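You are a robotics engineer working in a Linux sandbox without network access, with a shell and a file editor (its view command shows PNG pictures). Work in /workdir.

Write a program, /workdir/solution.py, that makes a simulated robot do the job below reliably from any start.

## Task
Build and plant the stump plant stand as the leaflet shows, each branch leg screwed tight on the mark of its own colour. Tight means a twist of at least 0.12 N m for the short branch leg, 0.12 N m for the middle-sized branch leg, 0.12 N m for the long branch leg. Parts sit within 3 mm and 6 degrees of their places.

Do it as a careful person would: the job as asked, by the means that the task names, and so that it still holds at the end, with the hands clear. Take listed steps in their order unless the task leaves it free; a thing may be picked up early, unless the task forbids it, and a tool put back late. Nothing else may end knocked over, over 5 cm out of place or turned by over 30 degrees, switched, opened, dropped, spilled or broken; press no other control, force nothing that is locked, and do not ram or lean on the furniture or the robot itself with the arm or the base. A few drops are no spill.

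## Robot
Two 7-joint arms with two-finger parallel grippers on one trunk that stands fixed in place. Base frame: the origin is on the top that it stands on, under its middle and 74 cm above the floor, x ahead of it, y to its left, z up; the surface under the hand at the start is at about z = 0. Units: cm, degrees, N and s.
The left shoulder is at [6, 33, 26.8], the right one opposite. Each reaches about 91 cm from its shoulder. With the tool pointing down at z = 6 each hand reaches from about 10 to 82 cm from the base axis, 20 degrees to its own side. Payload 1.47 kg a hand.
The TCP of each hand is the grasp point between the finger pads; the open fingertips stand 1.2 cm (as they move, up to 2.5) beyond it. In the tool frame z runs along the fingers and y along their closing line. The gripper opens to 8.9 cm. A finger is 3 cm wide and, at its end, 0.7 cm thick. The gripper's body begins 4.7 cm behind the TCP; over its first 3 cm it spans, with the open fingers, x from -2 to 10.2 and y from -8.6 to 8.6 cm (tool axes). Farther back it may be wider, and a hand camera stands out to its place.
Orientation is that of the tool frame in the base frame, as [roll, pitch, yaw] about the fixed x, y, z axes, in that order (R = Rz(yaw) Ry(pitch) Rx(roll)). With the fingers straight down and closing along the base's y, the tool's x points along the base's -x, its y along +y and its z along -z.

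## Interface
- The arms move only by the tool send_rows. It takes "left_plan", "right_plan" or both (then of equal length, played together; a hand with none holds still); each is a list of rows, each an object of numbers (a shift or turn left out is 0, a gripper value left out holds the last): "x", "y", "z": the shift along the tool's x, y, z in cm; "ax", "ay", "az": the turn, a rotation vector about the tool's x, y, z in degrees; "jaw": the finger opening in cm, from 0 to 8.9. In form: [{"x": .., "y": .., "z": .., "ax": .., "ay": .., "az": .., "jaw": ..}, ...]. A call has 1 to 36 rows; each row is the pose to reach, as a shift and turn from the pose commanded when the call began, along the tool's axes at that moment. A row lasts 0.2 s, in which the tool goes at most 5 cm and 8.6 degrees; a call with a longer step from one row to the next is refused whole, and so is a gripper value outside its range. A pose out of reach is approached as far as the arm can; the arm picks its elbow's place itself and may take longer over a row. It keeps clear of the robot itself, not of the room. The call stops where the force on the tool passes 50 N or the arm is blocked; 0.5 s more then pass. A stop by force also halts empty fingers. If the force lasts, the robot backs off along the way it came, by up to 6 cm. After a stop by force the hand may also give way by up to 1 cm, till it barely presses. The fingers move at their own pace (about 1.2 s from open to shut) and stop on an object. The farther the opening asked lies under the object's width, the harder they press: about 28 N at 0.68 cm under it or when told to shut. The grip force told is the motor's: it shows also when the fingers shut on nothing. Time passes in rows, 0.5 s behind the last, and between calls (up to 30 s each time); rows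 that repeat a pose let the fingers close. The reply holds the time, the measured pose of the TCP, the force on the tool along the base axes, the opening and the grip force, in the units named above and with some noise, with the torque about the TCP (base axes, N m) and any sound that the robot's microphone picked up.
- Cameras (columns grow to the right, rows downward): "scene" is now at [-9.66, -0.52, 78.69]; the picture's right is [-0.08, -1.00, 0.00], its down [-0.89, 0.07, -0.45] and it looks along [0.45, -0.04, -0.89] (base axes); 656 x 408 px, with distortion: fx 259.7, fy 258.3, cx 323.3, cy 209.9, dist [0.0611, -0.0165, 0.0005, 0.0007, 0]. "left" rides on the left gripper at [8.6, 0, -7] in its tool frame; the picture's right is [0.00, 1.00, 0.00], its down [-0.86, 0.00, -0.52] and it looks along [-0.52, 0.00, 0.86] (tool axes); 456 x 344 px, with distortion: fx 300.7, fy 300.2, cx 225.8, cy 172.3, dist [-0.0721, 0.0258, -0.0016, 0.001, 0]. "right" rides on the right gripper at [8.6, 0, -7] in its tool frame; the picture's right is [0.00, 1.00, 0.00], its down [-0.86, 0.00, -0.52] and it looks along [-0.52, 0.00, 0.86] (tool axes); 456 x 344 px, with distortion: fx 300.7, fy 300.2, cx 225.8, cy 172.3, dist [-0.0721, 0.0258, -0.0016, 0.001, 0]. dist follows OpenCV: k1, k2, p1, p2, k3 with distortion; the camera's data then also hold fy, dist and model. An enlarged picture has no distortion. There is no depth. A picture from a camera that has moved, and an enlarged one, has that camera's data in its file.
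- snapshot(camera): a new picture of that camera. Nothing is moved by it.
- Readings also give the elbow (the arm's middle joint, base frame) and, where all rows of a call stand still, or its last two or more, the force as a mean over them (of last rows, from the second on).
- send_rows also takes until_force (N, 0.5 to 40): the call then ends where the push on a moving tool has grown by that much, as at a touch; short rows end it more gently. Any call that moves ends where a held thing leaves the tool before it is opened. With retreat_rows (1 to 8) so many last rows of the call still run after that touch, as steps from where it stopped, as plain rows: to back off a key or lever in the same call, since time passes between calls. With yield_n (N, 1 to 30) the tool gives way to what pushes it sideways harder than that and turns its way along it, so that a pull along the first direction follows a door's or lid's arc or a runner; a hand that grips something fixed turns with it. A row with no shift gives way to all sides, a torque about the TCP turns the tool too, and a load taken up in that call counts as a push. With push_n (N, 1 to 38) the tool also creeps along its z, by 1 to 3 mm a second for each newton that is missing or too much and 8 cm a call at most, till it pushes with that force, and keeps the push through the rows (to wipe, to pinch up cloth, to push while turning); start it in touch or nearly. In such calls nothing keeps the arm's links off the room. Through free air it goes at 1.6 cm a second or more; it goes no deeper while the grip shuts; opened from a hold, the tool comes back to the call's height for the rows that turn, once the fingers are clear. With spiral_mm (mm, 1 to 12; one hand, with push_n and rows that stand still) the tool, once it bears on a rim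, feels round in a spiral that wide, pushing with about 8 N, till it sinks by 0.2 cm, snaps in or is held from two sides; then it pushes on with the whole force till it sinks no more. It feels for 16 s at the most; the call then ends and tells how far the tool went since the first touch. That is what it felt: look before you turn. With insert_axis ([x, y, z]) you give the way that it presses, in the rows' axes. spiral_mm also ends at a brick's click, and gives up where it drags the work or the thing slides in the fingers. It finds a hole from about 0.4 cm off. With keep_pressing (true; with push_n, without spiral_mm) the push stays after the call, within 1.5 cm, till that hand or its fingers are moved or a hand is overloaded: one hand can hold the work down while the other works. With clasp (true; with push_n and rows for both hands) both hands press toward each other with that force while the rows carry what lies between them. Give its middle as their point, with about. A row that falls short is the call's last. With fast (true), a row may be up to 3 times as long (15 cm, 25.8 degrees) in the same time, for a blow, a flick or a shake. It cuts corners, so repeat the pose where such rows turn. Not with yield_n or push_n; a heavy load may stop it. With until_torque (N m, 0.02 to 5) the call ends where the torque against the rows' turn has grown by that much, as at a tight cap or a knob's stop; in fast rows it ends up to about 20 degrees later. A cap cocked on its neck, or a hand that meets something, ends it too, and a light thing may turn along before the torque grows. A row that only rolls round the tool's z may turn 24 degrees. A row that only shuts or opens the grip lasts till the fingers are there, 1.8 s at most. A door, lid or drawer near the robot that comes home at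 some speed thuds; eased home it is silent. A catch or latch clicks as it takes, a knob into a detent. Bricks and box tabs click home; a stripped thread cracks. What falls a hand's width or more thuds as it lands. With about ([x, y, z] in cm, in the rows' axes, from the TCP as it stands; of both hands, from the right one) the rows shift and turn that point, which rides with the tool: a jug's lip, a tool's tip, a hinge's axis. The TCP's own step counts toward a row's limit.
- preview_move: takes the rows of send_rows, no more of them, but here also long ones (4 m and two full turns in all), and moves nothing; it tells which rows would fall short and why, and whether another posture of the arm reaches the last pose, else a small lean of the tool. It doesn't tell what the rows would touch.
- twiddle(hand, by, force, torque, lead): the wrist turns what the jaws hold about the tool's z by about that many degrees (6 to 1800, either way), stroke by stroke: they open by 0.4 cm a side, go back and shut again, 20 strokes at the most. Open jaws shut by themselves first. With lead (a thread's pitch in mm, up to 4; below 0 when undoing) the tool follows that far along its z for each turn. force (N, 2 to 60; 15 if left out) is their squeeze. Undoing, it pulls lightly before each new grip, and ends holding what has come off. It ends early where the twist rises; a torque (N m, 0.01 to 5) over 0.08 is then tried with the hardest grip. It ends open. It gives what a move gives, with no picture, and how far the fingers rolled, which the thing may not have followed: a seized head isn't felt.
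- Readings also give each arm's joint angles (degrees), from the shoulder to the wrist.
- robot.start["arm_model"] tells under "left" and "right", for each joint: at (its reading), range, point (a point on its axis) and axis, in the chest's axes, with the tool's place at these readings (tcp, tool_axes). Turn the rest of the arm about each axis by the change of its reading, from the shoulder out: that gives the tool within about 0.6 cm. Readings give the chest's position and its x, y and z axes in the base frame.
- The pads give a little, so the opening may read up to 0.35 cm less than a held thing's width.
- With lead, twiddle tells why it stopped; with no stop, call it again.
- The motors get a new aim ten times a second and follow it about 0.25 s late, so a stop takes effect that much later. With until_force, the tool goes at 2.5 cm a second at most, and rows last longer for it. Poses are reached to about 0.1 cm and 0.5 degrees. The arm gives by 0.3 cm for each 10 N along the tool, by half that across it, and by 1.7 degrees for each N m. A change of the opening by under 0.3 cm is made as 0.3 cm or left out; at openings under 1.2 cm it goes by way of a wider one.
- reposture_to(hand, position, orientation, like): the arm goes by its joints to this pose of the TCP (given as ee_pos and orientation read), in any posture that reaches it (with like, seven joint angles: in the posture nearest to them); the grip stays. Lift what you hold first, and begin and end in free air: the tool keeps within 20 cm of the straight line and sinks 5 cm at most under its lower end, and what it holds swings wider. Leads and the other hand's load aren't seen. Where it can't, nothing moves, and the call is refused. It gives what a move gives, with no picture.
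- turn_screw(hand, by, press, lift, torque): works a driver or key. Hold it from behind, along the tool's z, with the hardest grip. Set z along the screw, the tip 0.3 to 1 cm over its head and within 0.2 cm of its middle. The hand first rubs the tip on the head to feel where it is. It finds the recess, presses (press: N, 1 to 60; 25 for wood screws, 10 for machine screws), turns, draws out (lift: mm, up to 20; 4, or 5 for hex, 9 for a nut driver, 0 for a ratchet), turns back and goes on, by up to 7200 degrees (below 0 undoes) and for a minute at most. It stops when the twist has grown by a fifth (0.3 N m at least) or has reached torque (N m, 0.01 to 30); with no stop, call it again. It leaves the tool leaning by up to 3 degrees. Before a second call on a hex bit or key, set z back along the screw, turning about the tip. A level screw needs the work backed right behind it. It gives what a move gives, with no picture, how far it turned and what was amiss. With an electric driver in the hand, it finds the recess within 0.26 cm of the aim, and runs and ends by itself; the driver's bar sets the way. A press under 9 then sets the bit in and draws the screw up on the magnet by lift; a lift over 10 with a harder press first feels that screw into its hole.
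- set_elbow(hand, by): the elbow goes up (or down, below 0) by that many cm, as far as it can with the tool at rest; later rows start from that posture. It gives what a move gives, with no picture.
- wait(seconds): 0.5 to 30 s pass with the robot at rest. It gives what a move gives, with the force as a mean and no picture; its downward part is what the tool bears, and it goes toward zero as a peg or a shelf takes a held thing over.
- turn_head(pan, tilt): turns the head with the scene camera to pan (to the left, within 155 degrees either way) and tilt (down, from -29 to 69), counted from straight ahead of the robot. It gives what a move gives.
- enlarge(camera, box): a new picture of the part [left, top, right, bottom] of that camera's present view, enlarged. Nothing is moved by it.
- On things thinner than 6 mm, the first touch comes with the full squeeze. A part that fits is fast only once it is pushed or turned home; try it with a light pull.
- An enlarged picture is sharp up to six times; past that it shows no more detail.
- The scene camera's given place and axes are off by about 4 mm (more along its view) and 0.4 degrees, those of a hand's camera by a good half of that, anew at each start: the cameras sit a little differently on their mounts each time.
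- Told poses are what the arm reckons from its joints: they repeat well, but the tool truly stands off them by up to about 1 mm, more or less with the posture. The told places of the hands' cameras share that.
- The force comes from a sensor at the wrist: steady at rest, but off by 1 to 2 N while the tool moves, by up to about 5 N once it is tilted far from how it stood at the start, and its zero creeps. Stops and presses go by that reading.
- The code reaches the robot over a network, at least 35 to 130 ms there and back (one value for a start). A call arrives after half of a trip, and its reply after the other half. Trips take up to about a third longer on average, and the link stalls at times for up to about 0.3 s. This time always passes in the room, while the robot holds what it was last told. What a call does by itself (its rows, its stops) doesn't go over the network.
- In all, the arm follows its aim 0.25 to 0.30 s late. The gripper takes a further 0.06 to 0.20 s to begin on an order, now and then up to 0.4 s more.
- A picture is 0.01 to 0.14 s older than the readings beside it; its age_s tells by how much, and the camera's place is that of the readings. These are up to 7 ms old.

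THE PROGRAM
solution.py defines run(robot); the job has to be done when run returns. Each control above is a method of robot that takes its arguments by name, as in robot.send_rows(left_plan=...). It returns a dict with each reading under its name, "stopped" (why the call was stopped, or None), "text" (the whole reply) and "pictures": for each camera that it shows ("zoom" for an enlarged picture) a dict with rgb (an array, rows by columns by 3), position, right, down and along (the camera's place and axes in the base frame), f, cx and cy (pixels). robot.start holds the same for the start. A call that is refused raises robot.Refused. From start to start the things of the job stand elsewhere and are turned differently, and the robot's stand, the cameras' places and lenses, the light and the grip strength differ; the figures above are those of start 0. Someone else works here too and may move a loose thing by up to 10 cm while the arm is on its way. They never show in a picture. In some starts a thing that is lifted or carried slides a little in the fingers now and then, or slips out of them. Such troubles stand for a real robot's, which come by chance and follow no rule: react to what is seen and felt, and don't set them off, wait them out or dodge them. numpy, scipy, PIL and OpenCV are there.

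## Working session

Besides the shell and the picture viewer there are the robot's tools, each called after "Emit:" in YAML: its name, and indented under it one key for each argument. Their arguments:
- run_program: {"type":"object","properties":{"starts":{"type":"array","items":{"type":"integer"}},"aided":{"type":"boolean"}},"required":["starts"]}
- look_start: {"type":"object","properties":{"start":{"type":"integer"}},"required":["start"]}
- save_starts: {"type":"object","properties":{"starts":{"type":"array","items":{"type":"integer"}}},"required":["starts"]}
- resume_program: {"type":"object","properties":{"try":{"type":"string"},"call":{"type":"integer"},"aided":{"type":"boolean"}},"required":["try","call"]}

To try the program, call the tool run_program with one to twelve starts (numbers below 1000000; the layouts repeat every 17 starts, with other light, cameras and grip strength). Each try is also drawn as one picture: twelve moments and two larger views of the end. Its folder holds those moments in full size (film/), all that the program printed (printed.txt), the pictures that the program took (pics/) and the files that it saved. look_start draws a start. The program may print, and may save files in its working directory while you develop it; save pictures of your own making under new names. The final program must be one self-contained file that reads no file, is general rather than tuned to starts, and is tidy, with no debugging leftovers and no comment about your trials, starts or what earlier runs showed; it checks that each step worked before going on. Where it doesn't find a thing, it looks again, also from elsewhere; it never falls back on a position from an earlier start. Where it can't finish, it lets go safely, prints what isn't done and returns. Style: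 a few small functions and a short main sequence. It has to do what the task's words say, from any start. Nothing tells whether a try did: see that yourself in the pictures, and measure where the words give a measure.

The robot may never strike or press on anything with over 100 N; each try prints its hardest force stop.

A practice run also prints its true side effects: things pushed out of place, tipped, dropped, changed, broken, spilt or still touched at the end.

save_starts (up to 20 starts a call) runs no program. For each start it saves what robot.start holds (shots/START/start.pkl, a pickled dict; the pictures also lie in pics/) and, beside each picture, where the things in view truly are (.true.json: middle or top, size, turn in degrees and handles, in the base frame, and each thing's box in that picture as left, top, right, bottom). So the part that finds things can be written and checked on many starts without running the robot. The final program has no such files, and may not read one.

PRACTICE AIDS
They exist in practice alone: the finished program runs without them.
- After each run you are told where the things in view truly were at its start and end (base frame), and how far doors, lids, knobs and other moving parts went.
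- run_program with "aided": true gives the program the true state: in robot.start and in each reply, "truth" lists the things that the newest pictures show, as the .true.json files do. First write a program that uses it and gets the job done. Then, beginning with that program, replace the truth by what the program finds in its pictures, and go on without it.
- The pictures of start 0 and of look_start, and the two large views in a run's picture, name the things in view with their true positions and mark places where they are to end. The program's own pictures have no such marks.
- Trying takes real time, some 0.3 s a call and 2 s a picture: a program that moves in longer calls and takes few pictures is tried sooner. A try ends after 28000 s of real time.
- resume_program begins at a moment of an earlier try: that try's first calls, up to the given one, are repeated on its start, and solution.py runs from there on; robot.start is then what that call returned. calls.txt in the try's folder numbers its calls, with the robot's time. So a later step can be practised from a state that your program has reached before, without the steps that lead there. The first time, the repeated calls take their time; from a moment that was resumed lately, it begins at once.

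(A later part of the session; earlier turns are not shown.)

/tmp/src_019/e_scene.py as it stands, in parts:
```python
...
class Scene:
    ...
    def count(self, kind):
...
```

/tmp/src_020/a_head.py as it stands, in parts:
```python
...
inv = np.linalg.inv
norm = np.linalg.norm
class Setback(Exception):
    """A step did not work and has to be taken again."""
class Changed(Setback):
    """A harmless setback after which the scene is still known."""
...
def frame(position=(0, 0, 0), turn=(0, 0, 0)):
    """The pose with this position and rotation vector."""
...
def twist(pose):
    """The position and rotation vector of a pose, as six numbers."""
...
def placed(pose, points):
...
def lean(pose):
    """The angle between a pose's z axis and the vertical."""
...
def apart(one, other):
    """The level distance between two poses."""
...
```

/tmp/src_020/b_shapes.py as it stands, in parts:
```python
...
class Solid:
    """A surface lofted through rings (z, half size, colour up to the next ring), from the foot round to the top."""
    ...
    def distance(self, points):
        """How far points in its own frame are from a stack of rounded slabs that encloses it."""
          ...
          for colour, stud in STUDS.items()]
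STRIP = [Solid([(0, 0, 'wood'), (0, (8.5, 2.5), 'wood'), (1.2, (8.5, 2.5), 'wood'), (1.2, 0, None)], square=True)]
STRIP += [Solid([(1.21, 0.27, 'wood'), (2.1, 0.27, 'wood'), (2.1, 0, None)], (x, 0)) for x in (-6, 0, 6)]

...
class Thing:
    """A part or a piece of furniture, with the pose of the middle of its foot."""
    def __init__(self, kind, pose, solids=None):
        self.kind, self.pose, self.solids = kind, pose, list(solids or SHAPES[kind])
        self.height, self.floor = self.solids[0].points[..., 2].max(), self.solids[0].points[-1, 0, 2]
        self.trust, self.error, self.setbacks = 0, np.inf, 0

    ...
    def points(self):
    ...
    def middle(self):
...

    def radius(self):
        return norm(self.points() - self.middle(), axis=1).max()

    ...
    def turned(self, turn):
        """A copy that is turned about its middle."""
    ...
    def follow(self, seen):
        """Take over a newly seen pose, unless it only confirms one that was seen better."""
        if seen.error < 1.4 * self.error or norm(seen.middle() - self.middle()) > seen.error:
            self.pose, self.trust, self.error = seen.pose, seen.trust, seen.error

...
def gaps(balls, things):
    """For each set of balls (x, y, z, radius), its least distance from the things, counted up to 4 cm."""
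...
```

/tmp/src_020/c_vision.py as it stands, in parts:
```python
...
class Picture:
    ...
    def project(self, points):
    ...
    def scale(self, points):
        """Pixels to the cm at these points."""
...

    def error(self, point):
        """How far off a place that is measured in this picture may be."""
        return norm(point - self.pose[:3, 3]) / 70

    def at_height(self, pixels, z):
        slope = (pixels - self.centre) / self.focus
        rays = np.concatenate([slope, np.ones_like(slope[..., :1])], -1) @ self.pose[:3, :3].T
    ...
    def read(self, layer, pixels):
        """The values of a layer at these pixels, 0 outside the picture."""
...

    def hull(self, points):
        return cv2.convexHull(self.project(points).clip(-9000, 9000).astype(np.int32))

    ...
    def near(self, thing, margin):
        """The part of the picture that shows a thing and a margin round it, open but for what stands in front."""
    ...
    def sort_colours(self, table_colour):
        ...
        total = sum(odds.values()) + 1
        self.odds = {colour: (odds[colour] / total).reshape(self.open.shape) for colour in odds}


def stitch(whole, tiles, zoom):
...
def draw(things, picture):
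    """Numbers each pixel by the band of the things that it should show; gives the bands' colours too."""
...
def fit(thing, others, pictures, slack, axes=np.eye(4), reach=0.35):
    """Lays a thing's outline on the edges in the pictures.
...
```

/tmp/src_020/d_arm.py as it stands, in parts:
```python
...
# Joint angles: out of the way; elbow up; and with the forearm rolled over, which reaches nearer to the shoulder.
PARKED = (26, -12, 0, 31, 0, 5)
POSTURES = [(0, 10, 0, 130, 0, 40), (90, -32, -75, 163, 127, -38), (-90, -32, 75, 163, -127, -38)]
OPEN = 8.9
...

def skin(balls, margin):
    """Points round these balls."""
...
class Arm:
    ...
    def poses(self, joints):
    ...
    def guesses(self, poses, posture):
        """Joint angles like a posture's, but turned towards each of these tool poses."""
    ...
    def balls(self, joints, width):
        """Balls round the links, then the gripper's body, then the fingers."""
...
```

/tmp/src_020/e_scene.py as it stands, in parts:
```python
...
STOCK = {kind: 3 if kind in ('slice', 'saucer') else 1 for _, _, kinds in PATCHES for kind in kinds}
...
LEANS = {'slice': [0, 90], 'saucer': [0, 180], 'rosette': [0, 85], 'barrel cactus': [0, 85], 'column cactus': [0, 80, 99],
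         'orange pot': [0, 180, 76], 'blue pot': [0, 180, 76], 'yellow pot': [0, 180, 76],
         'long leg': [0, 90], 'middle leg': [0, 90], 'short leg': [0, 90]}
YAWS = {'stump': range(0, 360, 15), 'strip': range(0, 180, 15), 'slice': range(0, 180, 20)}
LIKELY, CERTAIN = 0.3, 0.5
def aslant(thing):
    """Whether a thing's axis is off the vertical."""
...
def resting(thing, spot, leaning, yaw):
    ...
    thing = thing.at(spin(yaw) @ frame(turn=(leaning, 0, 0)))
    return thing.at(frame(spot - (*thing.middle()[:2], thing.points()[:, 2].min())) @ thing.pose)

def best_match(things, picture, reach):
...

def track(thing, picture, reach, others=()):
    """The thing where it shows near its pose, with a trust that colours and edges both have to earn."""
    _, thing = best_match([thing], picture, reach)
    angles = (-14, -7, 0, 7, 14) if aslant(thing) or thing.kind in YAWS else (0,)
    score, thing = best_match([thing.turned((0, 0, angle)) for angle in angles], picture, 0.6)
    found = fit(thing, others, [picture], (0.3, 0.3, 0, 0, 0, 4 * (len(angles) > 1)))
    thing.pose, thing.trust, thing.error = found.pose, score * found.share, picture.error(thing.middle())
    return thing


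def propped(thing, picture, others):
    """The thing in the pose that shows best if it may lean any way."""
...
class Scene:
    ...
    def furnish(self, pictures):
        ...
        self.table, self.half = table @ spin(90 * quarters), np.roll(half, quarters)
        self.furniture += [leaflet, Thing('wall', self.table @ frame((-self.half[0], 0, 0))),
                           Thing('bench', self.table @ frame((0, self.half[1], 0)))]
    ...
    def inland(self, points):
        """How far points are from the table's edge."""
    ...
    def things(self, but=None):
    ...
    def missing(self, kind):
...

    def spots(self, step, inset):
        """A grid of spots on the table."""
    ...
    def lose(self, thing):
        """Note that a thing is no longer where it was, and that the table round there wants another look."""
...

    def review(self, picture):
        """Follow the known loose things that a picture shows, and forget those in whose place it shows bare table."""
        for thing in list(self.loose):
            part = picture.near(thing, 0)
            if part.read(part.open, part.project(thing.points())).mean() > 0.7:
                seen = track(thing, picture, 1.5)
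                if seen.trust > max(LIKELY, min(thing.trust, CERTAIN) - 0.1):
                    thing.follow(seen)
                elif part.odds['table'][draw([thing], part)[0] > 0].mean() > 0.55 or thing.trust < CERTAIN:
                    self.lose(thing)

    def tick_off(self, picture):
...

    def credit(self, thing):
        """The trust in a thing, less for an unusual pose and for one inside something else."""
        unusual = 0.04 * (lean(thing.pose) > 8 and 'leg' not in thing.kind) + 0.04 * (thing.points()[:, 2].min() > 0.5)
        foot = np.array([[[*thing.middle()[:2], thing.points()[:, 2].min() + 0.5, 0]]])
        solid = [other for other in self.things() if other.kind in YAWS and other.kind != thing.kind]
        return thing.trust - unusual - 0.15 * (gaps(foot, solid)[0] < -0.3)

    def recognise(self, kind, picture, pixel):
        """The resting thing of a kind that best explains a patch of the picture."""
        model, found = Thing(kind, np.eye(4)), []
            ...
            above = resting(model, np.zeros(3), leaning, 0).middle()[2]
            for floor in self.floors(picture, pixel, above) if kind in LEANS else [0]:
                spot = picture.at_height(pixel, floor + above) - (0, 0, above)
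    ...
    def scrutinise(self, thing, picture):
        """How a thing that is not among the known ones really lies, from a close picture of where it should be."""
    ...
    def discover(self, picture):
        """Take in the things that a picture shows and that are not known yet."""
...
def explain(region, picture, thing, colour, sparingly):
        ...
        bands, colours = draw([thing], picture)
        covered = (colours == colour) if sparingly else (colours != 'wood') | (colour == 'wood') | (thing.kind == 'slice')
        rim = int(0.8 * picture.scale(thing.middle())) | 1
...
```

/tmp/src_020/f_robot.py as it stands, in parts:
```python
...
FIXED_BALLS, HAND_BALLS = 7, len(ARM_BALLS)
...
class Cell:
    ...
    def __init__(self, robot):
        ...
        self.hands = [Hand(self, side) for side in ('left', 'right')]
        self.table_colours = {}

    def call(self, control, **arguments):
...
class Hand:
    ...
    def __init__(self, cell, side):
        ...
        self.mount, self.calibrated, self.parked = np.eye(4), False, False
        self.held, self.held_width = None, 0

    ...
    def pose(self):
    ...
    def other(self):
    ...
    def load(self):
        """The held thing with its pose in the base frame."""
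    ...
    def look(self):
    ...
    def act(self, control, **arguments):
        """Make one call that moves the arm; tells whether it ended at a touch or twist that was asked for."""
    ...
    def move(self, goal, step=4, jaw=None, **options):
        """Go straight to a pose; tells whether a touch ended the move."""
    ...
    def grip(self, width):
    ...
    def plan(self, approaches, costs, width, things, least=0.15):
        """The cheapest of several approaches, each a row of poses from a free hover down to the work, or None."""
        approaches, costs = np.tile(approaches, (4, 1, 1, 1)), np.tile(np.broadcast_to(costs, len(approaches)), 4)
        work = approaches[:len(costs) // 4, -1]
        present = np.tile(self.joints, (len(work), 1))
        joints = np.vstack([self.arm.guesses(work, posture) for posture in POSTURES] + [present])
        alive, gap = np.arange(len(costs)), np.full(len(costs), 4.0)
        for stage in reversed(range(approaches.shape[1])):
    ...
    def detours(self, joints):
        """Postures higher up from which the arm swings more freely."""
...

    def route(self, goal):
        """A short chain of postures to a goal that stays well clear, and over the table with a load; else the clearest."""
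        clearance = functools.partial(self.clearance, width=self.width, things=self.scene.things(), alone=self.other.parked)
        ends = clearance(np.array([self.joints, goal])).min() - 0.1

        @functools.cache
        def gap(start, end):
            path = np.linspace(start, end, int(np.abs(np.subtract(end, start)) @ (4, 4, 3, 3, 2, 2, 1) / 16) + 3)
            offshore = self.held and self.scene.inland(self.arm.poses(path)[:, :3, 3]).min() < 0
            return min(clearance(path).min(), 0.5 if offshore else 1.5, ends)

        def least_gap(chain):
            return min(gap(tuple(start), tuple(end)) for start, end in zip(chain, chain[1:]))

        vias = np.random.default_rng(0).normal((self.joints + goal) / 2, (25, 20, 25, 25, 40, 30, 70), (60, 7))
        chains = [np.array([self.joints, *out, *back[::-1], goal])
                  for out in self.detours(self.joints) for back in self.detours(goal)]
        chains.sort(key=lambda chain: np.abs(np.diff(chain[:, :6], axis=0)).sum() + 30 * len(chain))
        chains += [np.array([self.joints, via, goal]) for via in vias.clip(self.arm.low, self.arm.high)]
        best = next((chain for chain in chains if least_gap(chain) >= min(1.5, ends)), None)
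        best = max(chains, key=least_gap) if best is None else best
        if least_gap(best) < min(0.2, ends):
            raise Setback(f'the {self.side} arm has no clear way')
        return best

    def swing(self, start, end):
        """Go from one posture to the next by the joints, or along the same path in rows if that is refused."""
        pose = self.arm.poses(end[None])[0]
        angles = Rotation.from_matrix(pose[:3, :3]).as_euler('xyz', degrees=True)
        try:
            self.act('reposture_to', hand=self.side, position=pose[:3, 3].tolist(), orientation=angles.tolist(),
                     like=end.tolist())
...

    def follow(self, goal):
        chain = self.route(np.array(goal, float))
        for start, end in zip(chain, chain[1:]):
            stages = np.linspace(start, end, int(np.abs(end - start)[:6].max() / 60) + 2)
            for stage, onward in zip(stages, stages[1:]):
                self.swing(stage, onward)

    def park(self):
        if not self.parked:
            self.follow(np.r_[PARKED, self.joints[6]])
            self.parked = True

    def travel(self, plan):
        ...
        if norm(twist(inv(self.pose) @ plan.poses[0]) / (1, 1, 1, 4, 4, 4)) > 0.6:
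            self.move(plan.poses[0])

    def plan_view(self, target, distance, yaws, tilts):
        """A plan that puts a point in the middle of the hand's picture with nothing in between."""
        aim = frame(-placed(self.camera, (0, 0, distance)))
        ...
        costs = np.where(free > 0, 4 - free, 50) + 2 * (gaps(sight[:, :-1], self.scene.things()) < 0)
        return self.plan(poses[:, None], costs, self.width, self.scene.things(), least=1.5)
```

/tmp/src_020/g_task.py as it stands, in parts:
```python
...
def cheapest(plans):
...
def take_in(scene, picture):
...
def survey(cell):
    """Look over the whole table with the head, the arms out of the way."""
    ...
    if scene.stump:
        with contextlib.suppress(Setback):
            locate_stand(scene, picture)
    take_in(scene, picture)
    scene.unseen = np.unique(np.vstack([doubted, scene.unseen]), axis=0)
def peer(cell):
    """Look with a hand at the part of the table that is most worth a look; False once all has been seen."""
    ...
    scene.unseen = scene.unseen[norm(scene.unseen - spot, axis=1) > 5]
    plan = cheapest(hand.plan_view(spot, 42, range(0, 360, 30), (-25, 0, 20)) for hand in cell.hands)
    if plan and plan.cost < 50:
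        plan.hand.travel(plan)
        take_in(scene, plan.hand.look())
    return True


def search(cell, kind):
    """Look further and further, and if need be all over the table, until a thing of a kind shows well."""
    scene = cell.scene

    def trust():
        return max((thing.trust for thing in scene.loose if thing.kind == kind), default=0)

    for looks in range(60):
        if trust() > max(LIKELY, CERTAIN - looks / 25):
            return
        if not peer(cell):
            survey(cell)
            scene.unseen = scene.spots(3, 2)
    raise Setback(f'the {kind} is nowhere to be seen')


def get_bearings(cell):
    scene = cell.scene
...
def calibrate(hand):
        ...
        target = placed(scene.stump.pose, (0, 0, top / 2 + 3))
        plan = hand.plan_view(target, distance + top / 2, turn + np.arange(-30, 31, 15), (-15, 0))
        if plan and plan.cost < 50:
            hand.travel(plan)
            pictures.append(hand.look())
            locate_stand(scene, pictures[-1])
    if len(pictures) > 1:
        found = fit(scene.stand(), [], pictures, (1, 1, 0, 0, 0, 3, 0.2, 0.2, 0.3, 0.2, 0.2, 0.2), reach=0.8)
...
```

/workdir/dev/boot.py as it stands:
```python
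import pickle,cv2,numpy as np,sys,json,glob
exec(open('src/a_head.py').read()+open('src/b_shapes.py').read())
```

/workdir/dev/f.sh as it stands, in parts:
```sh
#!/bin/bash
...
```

```bash
cd /workdir; cat /tmp/t6.py; cat /tmp/t5.py | head -40; cat /tmp/t4.py
```

```text
exec(open('/workdir/dev/lib.py').read())
def tr(r,kind,near):
    c=[np.array(t['centre']) for t in r['readings'].get('truth',[]) if NAMES.get(t['name'])==kind]
    c=[x for x in c if norm(x[:2]-near[:2])<1.5]
    return c[0] if c else None
out=[]
for n in sys.argv[1:]:
    st,L=load_run('020_start'+n)
    for r0,r in zip(L,L[1:]):
        if r['by'] in('mount','set_down') and any(r['held']) and r0['by']=='examine':
            c,P,d=restore(st,r); h=[h for h in c.hands if h.held][0]; ld=h.load(); t=tr(r,ld.kind,ld.middle())
            if t is None or lean(ld.pose)>8 or lean(h.pose)<170: continue
            R=h.pose[:3,:3].T; e=[R@(ld.middle()-t)]; a=[]
            for sl in ((.04,.02,.5,0,2,0),(.5,.02,.5,0,0,0),(.5,.02,.5,0,2,0)):
                f=fit(ld,[],[P],sl,h.pose,.6); e.append(R@(ld.at(f.pose).middle()-t)); a.append(twist(inv(h.pose)@f.pose@inv(ld.pose)@h.pose)[4])
            out.append((ld.kind.split()[-1] if 'cactus' not in ld.kind else ld.kind[:6],np.array(e),a,f.share,n,r['k']))
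pickle.dump(out,open('/tmp/o6_%s.pkl'%sys.argv[1],'wb'))
exec(open('/workdir/dev/lib.py').read())
def tr(r,kind,near):
    c=[np.array(t['centre']) for t in r['readings'].get('truth',[]) if NAMES.get(t['name'])==kind]
    c=[x for x in c if norm(x[:2]-near[:2])<1.5]
    return c[0][:2] if c else None
out=[]
for n in sys.argv[1:]:
    st,L=load_run('020_start'+n)
    for r,r2 in zip(L,L[1:]):
        new=set(r2['mounted'])-set(r['mounted'])
        if r['by']=='mount' and r2['by']=='mount' and len(new)==1 and any(r['held']):
            mark,layer=new.pop()
            if layer==0: continue
            c,P,d=restore(st,r); s=c.scene; s.stump.pose=r2['stump']; h=[h for h in c.hands if h.held][0]
            old=(s.stump.pose@seat_of(mark,layer))[:3,3]
            part=tr(r2,COLUMNS[mark][layer],old); par=tr(r,COLUMNS[mark][layer-1],old)
            if par is None or part is None: continue
            res=[old[:2]-par]
            for lo in (layer-1,max(layer-2,0)):
                ps=[s.mounted[mark,k] for k in range(layer-1,lo-1,-1)]; ps=[p.at(s.stump.pose@p.pose) for p in ps]; col=ps[0].at(ps[0].pose)
                for p in ps[1:]: col.join(p)
                rest=[s.stump]+[p.at(s.stump.pose@p.pose) for k,p in s.mounted.items() if not(k[0]==mark and k[1]>=lo)]
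                f=fit(col,rest+[h.load()],[P],(.2,.2,0,0,0,2),reach=.4); res.append(f.pose[:2,3]-par)
            out.append((layer,res,part-par,f.share,n,r['k']))
pickle.dump(out,open('/tmp/o5_%s.pkl'%sys.argv[1],'wb'))
import glob,re,numpy as np,collections
S=collections.defaultdict(list)
for f in sorted(glob.glob('/workdir/runs/%s_*/log.txt'%__import__('sys').argv[1])):
    kind=None
    for l in open(f):
        m=re.search(r'scrutinise -> (\w+(?: leg| pot)?) ([\d.]+).*err \[(.*?)\] lean (\d+)/(\d+)(?: dyaw (\S+))?',l)
        if m:
            kind=m[1].split()[-1]+('L' if int(m[5])>45 else ''); e=eval(m[3]); S['pick '+kind].append([np.hypot(*e[:2]),abs(e[2]),abs(float(m[6] or 0)) if kind=='slice' else 0,1-float(m[2])])
        m=re.search(r'load moved.*err \[(.*?)\] lean (\d+)/(\d+)(?: dyaw (\S+))?',l)
        if m: e=eval(m[1]); S['load '+kind].append([np.hypot(*e[:2]),abs(e[2]),abs(float(m[4] or 0)) if kind=='slice' else abs(int(m[2])-int(m[3])),0])
        m=re.search(r' seat \w+ (\d) (\w+) trust (\S+) \[(.*?)\] err \[(.*?)\] lean \S+(?: dyaw (\S+))?',l)
        if m: e=eval(m[5]); S['seat '+m[1]].append([np.hypot(*e[:2]),np.hypot(*eval(m[4])[:2]),abs(float(m[6] or 0)),1-float(m[3])])
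for k in sorted(S):
    a=np.array(S[k]); print('%-14s n=%3d'%(k,len(a)),' | '.join(' '.join('%.2f'%x for x in np.percentile(c,[50,90,100])) for c in a.T))
```

```bash
cd /workdir; cat > /tmp/t11.py <<'E'
exec(open('/workdir/dev/lib.py').read())
cells=[]
for s in [17,18,19,20,21,22,23,24,25,26,27,32]:
    f=open(f'/workdir/runs/020_start{s}/looks.pkl','rb'); st=pickle.load(f); L=[pickle.load(f) for _ in range(5)]
    c,P,d=restore(st,L[3]); cells.append((s,c,P)); print(s,twist(c.scene.table)[[0,1,5]].round(1),c.scene.half.round(1),end=' | ')
print()
def ev(q):
    out=[];hid=[]
    for s,c,P in cells:
        g=[]
        for h in c.hands:
            J=np.array([[*q,a] for a in range(-180,180,60)],float); b=h.arm.balls(J,8.9); b[:,:HAND_BALLS,3]+=.8
            g.append(gaps(b[:,FIXED_BALLS:],c.scene.furniture).min())
        out.append(min(g))
    h=cells[0][1].hands[0]; b=h.arm.balls(np.array([[*q,a] for a in range(-180,180,60)],float),8.9)
    sp=np.mgrid[0:80:2,-50:50:2,:1].reshape(3,-1).T; eye=np.array([-9.7,0,78.7]); u=(sp-eye)/norm(sp-eye,axis=1)[:,None]; B=b[0]; dd=norm(np.cross(u[:,None],B[:,:3]-eye),axis=2)<B[:,3]
    print(q,np.round(out,1),'ymax',(b[:,FIXED_BALLS:,1]+b[:,FIXED_BALLS:,3]).max().round(1),'ymin',(b[...,1]-b[...,3]).min().round(1),'xmin',(b[...,0]-b[...,3]).min().round(1),'tcp',h.arm.poses(np.array([[*q,0.]]))[0][:3,3].round(),'hid',dd.any(1).mean().round(3))
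for q in [(26,-12,0,31,0,5),(26,-5,0,31,0,5),(26,0,0,31,0,5),(0,-12,0,31,0,5),(0,-5,0,31,0,5),(10,-8,0,31,0,5),(45,-5,0,31,0,5),(-10,-12,0,31,0,5),(15,-5,0,31,0,5)]: ev(q)
E
python3 /tmp/t11.py; grep -n "no hand can get" runs/020_start26/log.txt | head -2; dev/f.sh 020_start26 330 480 150 | head -30
```

```text
17 [ 19.9  -2.5 -44.8] [60.7 41.5] | 18 [ 26.1  -2.5 -45. ] [60.2 41. ] | 19 [ 20.4 -10.1 -44.5] [61.4 41.9] | 20 [ 26.4  -2.5 -45.2] [60.1 41. ] | 21 [25.7  1.9  0.2] [60.5 41. ] | 22 [ 31.3   9.1 -90.2] [59.2 40.5] | 23 [ 32.  -14.7 -90. ] [60.2 41.8] | 24 [ 19.5  -2.3 -45. ] [60.2 41. ] | 25 [ 53.9  -1.6 179.3] [60.  40.6] | 26 [ 26.7  -1.5 -44.8] [60.4 41.3] | 27 [25.8  1.6 -0.4] [59.8 41.1] | 32 [ 32.3 -15.6 -90. ] [60.4 41. ] | 
(26, -12, 0, 31, 0, 5) [ 4.   4.   4.   4.   4.   4.   0.3  4.   4.   4.   4.  -0.3] ymax 44.4 ymin 20.2 xmin -4.1 tcp [ 11.  30. 117.] hid 0.046
(26, -5, 0, 31, 0, 5) [4.  4.  4.  4.  4.  4.  2.2 4.  4.  4.  4.  1.6] ymax 42.5 ymin 16.1 xmin -4.0 tcp [ 21.  26. 116.] hid 0.046
(26, 0, 0, 31, 0, 5) [4.  4.  4.  4.  4.  4.  3.5 4.  4.  4.  4.  3. ] ymax 41.1 ymin 13.1 xmin -4.0 tcp [ 28.  22. 114.] hid 0.048
(0, -12, 0, 31, 0, 5) [4.  4.  4.  4.  4.  4.  0.7 4.  4.  4.  4.  0.2] ymax 43.9 ymin 19.4 xmin -4.0 tcp [ 12.  33. 117.] hid 0.056
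(0, -5, 0, 31, 0, 5) [4.  4.  4.  4.  4.  4.  0.7 4.  4.  4.  4.  0.2] ymax 43.9 ymin 19.4 xmin -4.0 tcp [ 23.  33. 116.] hid 0.059
(10, -8, 0, 31, 0, 5) [4.  4.  4.  4.  4.  4.  0.9 4.  4.  4.  4.  0.4] ymax 43.7 ymin 19.5 xmin -4.0 tcp [ 18.  31. 116.] hid 0.052
(45, -5, 0, 31, 0, 5) [4.  4.  4.  4.  4.  4.  3.7 4.  4.  4.  4.  3.2] ymax 40.9 ymin 13.2 xmin -5.4 tcp [ 18.  21. 116.] hid 0.047
(-10, -12, 0, 31, 0, 5) [4.  4.  4.  4.  4.  4.  0.7 4.  4.  4.  4.  0.2] ymax 44.7 ymin 19.5 xmin -4.0 tcp [ 12.  34. 117.] hid 0.062
(15, -5, 0, 31, 0, 5) [4.  4.  4.  4.  4.  4.  1.5 4.  4.  4.  4.  0.9] ymax 43.1 ymin 18.4 xmin -4.0 tcp [ 22.  29. 116.] hid 0.05
178: 452.2 ## Setback: no hand can get at the long leg.
 333.5 ## The short leg is tight.
 333.5 pick_up middle leg 0.70 [21,14] right cost 1.1 tilt -0 w 3.7
 342.4 scrutinise middle leg 0.72 [21,14] err [0.02,0.05,-0.05] lean 0/0
 355.0 pick_up w 2.24
 355.0 mount right yellow 0
 358.8 load moved [0.02,0.06,0.17] 0.62 w 2.24 err [0.08,0.01,-0.07] lean 1/0
 358.8 locate_stand [35.97,-20.76,-53.1] err [0.07,0.04,0.0] lean 0/0 dyaw -0.1
 365.8 touch_down 0.31 off [-0.01,-0.05] [0.1,1.3,-0.5]
 370.1 release middle leg 0.60 [41,-23] z5.3 tilt 1
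 370.1 locate_stand [35.94,-20.85,-53.23] err [0.14,-0.05,0.0] lean 0/0 dyaw -0.2
 370.1 seat yellow 0 True trust 0.57 [0.04,0.04,-0.0] err [0.11,0.03,-0.05] lean 0/0
 370.1 ## The middle leg sits over the yellow mark.
 370.1 tighten yellow
 372.3 locate_stand [35.96,-20.83,-53.18] err [0.16,-0.03,0.0] lean 0/0 dyaw -0.2
 372.3 seat yellow 0 True trust 0.59 [0.02,0.02,-0.0] err [0.15,0.02,-0.05] lean 0/0
 452.2 ## The middle leg is tight.
 452.2 ## Setback: no hand can get at the long leg.
 461.6 locate_stand [35.96,-20.83,-53.18] err [0.06,-0.03,0.0] lean 0/0 dyaw -0.2
 461.6 survey slice 0.73 [20,-14] | slice 0.71 [39,28] | strip 0.56 [37,2] | orange pot 0.75 [55,-13] | blue pot 0.87 [78,-24] | yellow pot 0.91 [57,-
 461.6 pick_up long leg 0.66 [34,7] left cost 1.0 tilt -0 w 3.7
 471.5 scrutinise long leg 0.57 [33,6] z1.2 err [0.13,-0.0,-0.05] lean 0/0
```

```bash
cd /workdir; cat > /tmp/ed.py <<'E'
def sub(path, old, new):
    s=open('/workdir/'+path).read(); assert s.count(old)==1,(path,s.count(old),old[:80]); open('/workdir/'+path,'w').write(s.replace(old,new))
def func(path, name, new, indent=''):
    """replace def name(...) block"""
    import re
    s=open('/workdir/'+path).read(); m=list(re.finditer(r'^'+indent+r'def '+name+r'\(.*\n(?:(?:'+indent+r' .*)?\n)*',s,re.M)); assert len(m)==1,(name,len(m)); m=m[0]
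    tail=re.search(r'\n*\Z',m[0])[0]
    open('/workdir/'+path,'w').write(s[:m.start()]+(new.strip('\n')+tail if new else '')+s[m.end():])
E
cat > /tmp/e1.py <<'E'
exec(open('/tmp/ed.py').read())
func('src/c_vision.py','error','''
    def error(self, point):
        """How far off a place that is measured in this picture may be: more from afar and at a flat angle."""
        sight = self.pose[:3, 3] - point
        return sight @ sight / max(sight[2], 1) / 80
''','    ')
sub('src/c_vision.py',"""        self.odds = {colour: (odds[colour] / total).reshape(self.open.shape) for colour in odds}
""","""        self.odds = {colour: (odds[colour] / total).reshape(self.open.shape) for colour in odds}
        self.odds['plank'] = self.odds['wood'] + 0.7 * self.odds['bark']
""")
sub('src/c_vision.py',"""    def hull(self, points):""","""    def shown(self, thing):
        \"\"\"The share of a thing that is in the picture with nothing known in front of it.\"\"\"
        return np.mean(self.read(self.depth > self.focus / self.scale(thing.middle()), self.project(thing.points())))

    def hull(self, points):""")
sub('src/b_shapes.py',"""STRIP = [Solid([(0, 0, 'wood'), (0, (8.5, 2.5), 'wood'), (1.2, (8.5, 2.5), 'wood'), (1.2, 0, None)], square=True)]
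STRIP += [Solid([(1.21, 0.27, 'wood'), (2.1, 0.27, 'wood'), (2.1, 0, None)], (x, 0)) for x in (-6, 0, 6)]""",
"""STRIP_HEIGHT = 1.2
STRIP = [Solid([(0, (8.5, 2.5), 'plank'), (STRIP_HEIGHT, (8.5, 2.5), 'plank'), (STRIP_HEIGHT, 0, None)], square=True)]
STRIP += [Solid([(1.21, 0.27, 'plank'), (2.1, 0.27, 'plank'), (2.1, 0, None)], (x, 0)) for x in (-6, 0, 6)]""")
sub('src/b_shapes.py',"norm(seen.middle() - self.middle()) > seen.error:","norm(seen.middle() - self.middle()) > 1.5 * seen.error:")
sub('src/b_shapes.py',"""    def radius(self):""","""    def bottom(self):
        return self.points()[:, 2].min()

    def radius(self):""")
func('src/e_scene.py','track','''
def track(thing, picture, reach, others=()):
    """The thing where it shows near its pose, with a trust that colours and edges both have to earn."""
    _, thing = best_match([thing], picture, reach)
    angles = (0, -7, 7, -14, 14) if aslant(thing) or thing.kind in YAWS else (0,)
    score, thing = best_match([thing.turned((0, 0, angle)) for angle in angles], picture, 0.6)
    found = fit(thing, others, [picture], (0.3, 0.3, 0, 0, 0, 4 * (len(angles) > 1)))
    thing.pose, thing.trust = found.pose, score * found.share
    thing.error = picture.error(thing.middle()) / max(picture.shown(thing), 0.1) ** 2
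    return thing
''')
func('src/e_scene.py','review','''
    def review(self, picture):
        """Follow the known loose things that a picture shows, and forget those in whose place it shows bare table."""
        for thing in [thing for thing in self.loose if picture.shown(thing) > 0.7]:
            seen, part = track(thing, picture, 1.5), picture.near(thing, 0)
            if seen.trust > max(LIKELY, min(thing.trust, CERTAIN) - 0.1):
                thing.follow(seen)
            elif (part.odds['table'][draw([thing], part)[0] > 0].mean() > 0.55
                  or thing.trust < CERTAIN and seen.error < 1.4 * thing.error):
                self.lose(thing)
''','    ')
func('src/e_scene.py','floors','''
    def floors(self, spots, leeway):
        """For each upright thing, the height of its upper face and which of the spots at that height are near it."""
        for base in self.things():
            if lean(base.pose) < 8:
                floor = base.pose[2, 3] + base.floor
                yield floor, base.solids[0].distance(placed(inv(base.pose), spots(floor))) < leeway
''','    ')
E
python3 /tmp/e1.py; grep -n "points()\[:, 2\].min()" src/*.py | cut -c1-60
```

```text
src/b_shapes.py:109:        return self.points()[:, 2].min()
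src/e_scene.py:27:    return thing.at(frame(spot - (*thing.m
src/e_scene.py:54:    return max(found, key=lambda thing: th
src/e_scene.py:202:        unusual = 0.04 * (lean(thing.pose
src/e_scene.py:203:        foot = np.array([[[*thing.middle(
src/g_task.py:206:        posture = frame(-np.array([*thing.
src/g_task.py:296:    height = (middle[2] if aslant(thing) e
```

```bash
cd /workdir; cat > /tmp/e2.py <<'E'
exec(open('/tmp/ed.py').read())
sub('src/b_shapes.py',"""        self.height, self.floor = self.solids[0].points[..., 2].max(), self.solids[0].points[-1, 0, 2]
""","""        self.height, self.face = self.solids[0].points[..., 2].max(), self.solids[0].points[-1, 0, 2]
""")
sub('src/b_shapes.py',"""    def radius(self):""","""    def floor(self):
        \"\"\"The height at which something would stand on or in it.\"\"\"
        return self.pose[2, 3] + self.face

    def beside(self, spots):
        \"\"\"How far spots are to the side of that floor.\"\"\"
        return self.solids[0].distance(placed(inv(self.pose), spots) * (1, 1, 0) + (0, 0, self.face))

    def radius(self):""")
func('src/e_scene.py','floors','''
    def bases(self):
        return [thing for thing in self.things() if lean(thing.pose) < 8]

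    def floors(self, kind, picture, pixel, above):
        """The heights of what could bear a thing whose middle shows at a pixel and is so far above its lowest point."""
        heights = {base.floor() for base in self.bases()
                   if base.face < 6 and base.beside([picture.at_height(pixel, base.floor() + above)])[0] < 1.5}
        return {0, STRIP_HEIGHT * ('leg' in kind and self.missing('strip')), *heights} if kind in LEANS else {0}
''','    ')
func('src/e_scene.py','credit','''
    def credit(self, thing):
        """The trust in a thing, less for an unusual pose and for one that is sunk into its floor or hovers over it."""
        spots, bottom = thing.middle() + 0.7 * np.vstack([np.eye(3), -np.eye(3)]), thing.bottom()
        floors = np.max([np.zeros(len(spots))] + [base.floor() * (base.beside(spots) < 0.01) for base in self.bases()], 0)
        astray = bottom < floors.min() - 0.3 or bottom > floors.max() + 0.3 and not self.missing('strip')
        unusual = int(lean(thing.pose) > 8 and 'leg' not in thing.kind) + int(bottom > 0.3)
        return thing.trust - 0.04 * unusual - 0.15 * astray
''','    ')
sub('src/e_scene.py',"self.floors(picture, pixel, above) if kind in LEANS else [0]:","self.floors(kind, picture, pixel, above):")
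sub('src/e_scene.py',"covered = (colours == colour) if sparingly else (colours != 'wood') | (colour == 'wood') | (thing.kind == 'slice')",
"""bare = np.isin(colours, ('wood', 'plank')) & (colour != 'wood') & (thing.kind != 'slice')
        covered = np.isin(colours, (colour, 'plank' * (colour == 'wood'))) if sparingly else ~bare""")
import re
for f in ('src/e_scene.py','src/g_task.py'):
    s=open(f).read().replace('thing.points()[:, 2].min()','thing.bottom()'); open(f,'w').write(s)
sub('src/d_arm.py',"PARKED = (26, -12, 0, 31, 0, 5)","PARKED = (30, -3, 0, 31, 0, 5)")
sub('src/e_scene.py',"Thing('wall', self.table @ frame((-self.half[0], 0, 0)))","Thing('wall', self.table @ frame((0.8 - self.half[0], 0, 0)))")

# ---- robot
sub('src/f_robot.py',"""        self.table_colours = {}
""","""        self.table_colours, self.tries, self.random = {}, 0, np.random.default_rng(0)

    def whim(self, count):
        \"\"\"Random costs that grow with the failed tries at a step, so that these are not repeated unchanged.\"\"\"
        return min(self.tries, 4) * (self.random.random(count) + self.random.random()) / 2
""")
sub('src/f_robot.py',"self.held, self.held_width = None, 0","self.held, self.held_width, self.seeming = None, 0, None")
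sub('src/f_robot.py',"""        approaches, costs = np.tile(approaches, (4, 1, 1, 1)), np.tile(np.broadcast_to(costs, len(approaches)), 4)
        work = approaches[:len(costs) // 4, -1]
        present = np.tile(self.joints, (len(work), 1))
        joints = np.vstack([self.arm.guesses(work, posture) for posture in POSTURES] + [present])
""","""        seeds = [self.arm.guesses(approaches[:, -1], posture) for posture in POSTURES] + [[self.joints] * len(approaches)]
        costs = np.tile(costs + self.cell.whim(len(approaches)), len(seeds))
        approaches, joints = np.vstack([approaches] * len(seeds)), np.vstack(seeds)
""")
func('src/f_robot.py','route','''
    def route(self, goal):
        """A short chain of postures to a goal that stays well clear, and over the table with a load; else the clearest."""
        clearance = functools.partial(self.clearance, width=self.width, things=self.scene.things(), alone=self.other.parked)
        ends = clearance(np.array([self.joints, goal])) - 0.1
        wanted = np.clip(ends.min(), 0.3, 1.5)

        @functools.cache
        def gap(start, end):
            path = np.linspace(start, end, int(stride(start, end) / 4) + 3)
            found = clearance(path)
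            escaping = found > ends[0] + stride(self.joints, path) / 30
            offshore = self.held and self.scene.inland(self.arm.poses(path)[:, :3, 3]).min() < 0
            return found[~escaping].min(initial=min(wanted, 0.25 if offshore else 1.5))

        def least_gap(chain):
            return min(gap(tuple(start), tuple(end)) for start, end in zip(chain, chain[1:]))

        def length(chain):
            return np.abs(np.diff(chain[:, :6], axis=0)).sum() + 30 * len(chain) + 50 * self.cell.whim(1)[0]

        vias = self.cell.random.normal((self.joints + goal) / 2, (25, 20, 25, 25, 40, 30, 70), (60, 7))
        chains = sorted((np.array([self.joints, *out, *back[::-1], goal])
                         for out in self.detours(self.joints) for back in self.detours(goal)), key=length)
        chains += [np.array([self.joints, via, goal]) for via in vias.clip(self.arm.low, self.arm.high)]
        best = next((chain for chain in chains if least_gap(chain) >= wanted), None)
        best = max(chains, key=least_gap) if best is None else best
        if least_gap(best) < 0.2:
            raise Changed(f'the {self.side} arm has no clear way')
        return best
''','    ')
func('src/f_robot.py','swing','''
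    def swing(self, goal, cuts=2):
        """Go to a near posture by the joints or, if that is refused, in halves and at last in rows; tells if it got there."""
        pose = self.arm.poses(goal[None])[0]
        angles = Rotation.from_matrix(pose[:3, :3]).as_euler('xyz', degrees=True)
        try:
            self.act('reposture_to', hand=self.side, position=pose[:3, 3].tolist(), orientation=angles.tolist(),
                     like=goal.tolist())
        except self.cell.robot.Refused:
            if cuts:
                return self.swing((self.joints + goal) / 2, cuts - 1) and self.swing(goal, cuts - 1)
            self.move(pose)
        return norm(self.arm.balls(goal[None], self.width)[0] - self.balls(), axis=1).max() < 7
''','    ')
func('src/f_robot.py','follow','''
    def follow(self, goal):
        """Go to a posture, and find a new way wherever the arm strays from the planned one."""
        for _ in range(4):
            chain = self.route(np.array(goal, float))
            stages = np.vstack([np.linspace(start, end, int(np.abs(end - start)[:6].max() / 60) + 2)[1:]
                                for start, end in zip(chain, chain[1:])])
            if all(map(self.swing, stages)):
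                return
            self.cell.tries += 1
        raise Changed(f'the {self.side} arm does not get into its posture')
''','    ')
sub('src/f_robot.py',"""            self.move(plan.poses[0])
""","""            self.move(plan.poses[0])
        if not self.held and self.width < plan.width - 0.4:
            self.grip(plan.width)
""")
sub('src/f_robot.py',"return self.plan(poses[:, None], costs, self.width, self.scene.things(), least=1.5)","return self.plan(poses[:, None], costs, max(self.width, OPEN / 2), self.scene.things(), least=1.5)")
sub('src/d_arm.py',"""def skin(""",'''def stride(start, end):
    """The way between postures, in degrees that count the more the nearer their joint is to the shoulder."""
    return np.abs(np.subtract(end, start)) @ (1, 1, 0.75, 0.75, 0.5, 0.5, 0.25)


def skin(''')

# ---- task
G='src/g_task.py'
func(G,'locate_stand','''
def view(hands, target, distance, yaws, tilts):
    """A picture of a point by the hand that gets there most easily, or None if none does."""
    plan = cheapest(hand.plan_view(target, distance, yaws, tilts) for hand in hands)
    with contextlib.suppress(Changed):
        if plan and plan.cost < 50:
            plan.hand.travel(plan)
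            return plan.hand.look()
    return None


def locate_stand(scene, picture, others=(), but=None):
    """Bring the stand's pose up to date from a picture; tells whether it shows there."""
    stand = scene.stand(but)
    for reach, angles in ((0.2, [0]), (2, [0, -8, 8]), (12, range(-45, 46, 15))):
        score, seen = best_match([stand.turned((0, 0, angle)) for angle in angles], picture, reach)
        if reach > 2:
            score, seen = best_match([seen.turned((0, 0, angle)) for angle in (0, -6, 6)], picture, 1.5)
        found = fit(seen, others, [picture], (0.3, 0.3, 0, 0, 0, 3), reach=0.5)
        if found.share > 0.55 and score > LIKELY:
            scene.stump.pose = found.pose
            return True
    return False
''')
sub(G,"""        with contextlib.suppress(Setback):
            locate_stand(scene, picture)
""","""        locate_stand(scene, picture)
""")
sub(G,"""    plan = cheapest(hand.plan_view(spot, 42, range(0, 360, 30), (-25, 0, 20)) for hand in cell.hands)
    if plan and plan.cost < 50:
        plan.hand.travel(plan)
        take_in(scene, plan.hand.look())
""","""    if picture := view(cell.hands, spot, 42, range(0, 360, 30), (-25, 0, 20)):
        take_in(scene, picture)
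""")
func(G,'search','''
def search(cell, kind):
    """The most promising thing of a kind; looks further and further, if need be all over the table, till one shows well."""
    scene = cell.scene

    def promise(thing):
        return min(thing.trust, 0.6) - thing.setbacks / 30

    for looks in range(60):
        found = [thing for thing in scene.loose if thing.kind == kind and promise(thing) > CERTAIN - looks / 25]
        if found:
            return max(found, key=lambda thing: promise(thing) - thing.setbacks / 5 + thing.bottom() / 20)
        if not peer(cell):
            survey(cell)
            scene.unseen = scene.spots(3, 2)
    raise Setback(f'the {kind} is nowhere to be seen')
''')
sub(G,"""        plan = hand.plan_view(target, distance + top / 2, turn + np.arange(-30, 31, 15), (-15, 0))
        if plan and plan.cost < 50:
            hand.travel(plan)
            pictures.append(hand.look())
            locate_stand(scene, pictures[-1])
""","""        if picture := view([hand], target, distance + top / 2, turn + np.arange(-30, 31, 15), (-15, 0)):
            if not locate_stand(scene, picture):
                raise Setback('the stand is not where it was')
            pictures.append(picture)
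""")
func(G,'examine','''
def examine(scene, picture, thing):
    """Take in a close picture of a loose thing and its neighbours; raises if it does not lie there as expected."""
    leaning = lean(thing.pose)
    scene.loose.remove(thing)
    scene.review(picture)
    seen = scene.scrutinise(thing, picture)
    thing.pose, thing.trust, thing.error = seen.pose, seen.trust, seen.error
    if seen.trust > LIKELY:
        scene.loose = [other for other in scene.loose if not scene.same(other, thing)] + [thing]
    else:
        scene.lose(thing)
    scene.discover(picture)
    if seen.trust <= LIKELY or abs(lean(thing.pose) - leaning) > 8:
        raise Changed(f'the {thing.kind} does not lie as it seemed to')
''')
sub('src/e_scene.py',"""    def spots(self, step, inset):""",'''    @staticmethod
    def same(one, other):
        """Whether two sightings must be of one thing."""
        return one.kind == other.kind and (STOCK[one.kind] == 1 or apart(one.pose, other.pose) < 2
                                           and abs(one.bottom() - other.bottom()) < 0.8)

    def spots(self, step, inset):''')
E
python3 /tmp/e2.py
```

```text
(no output)
```

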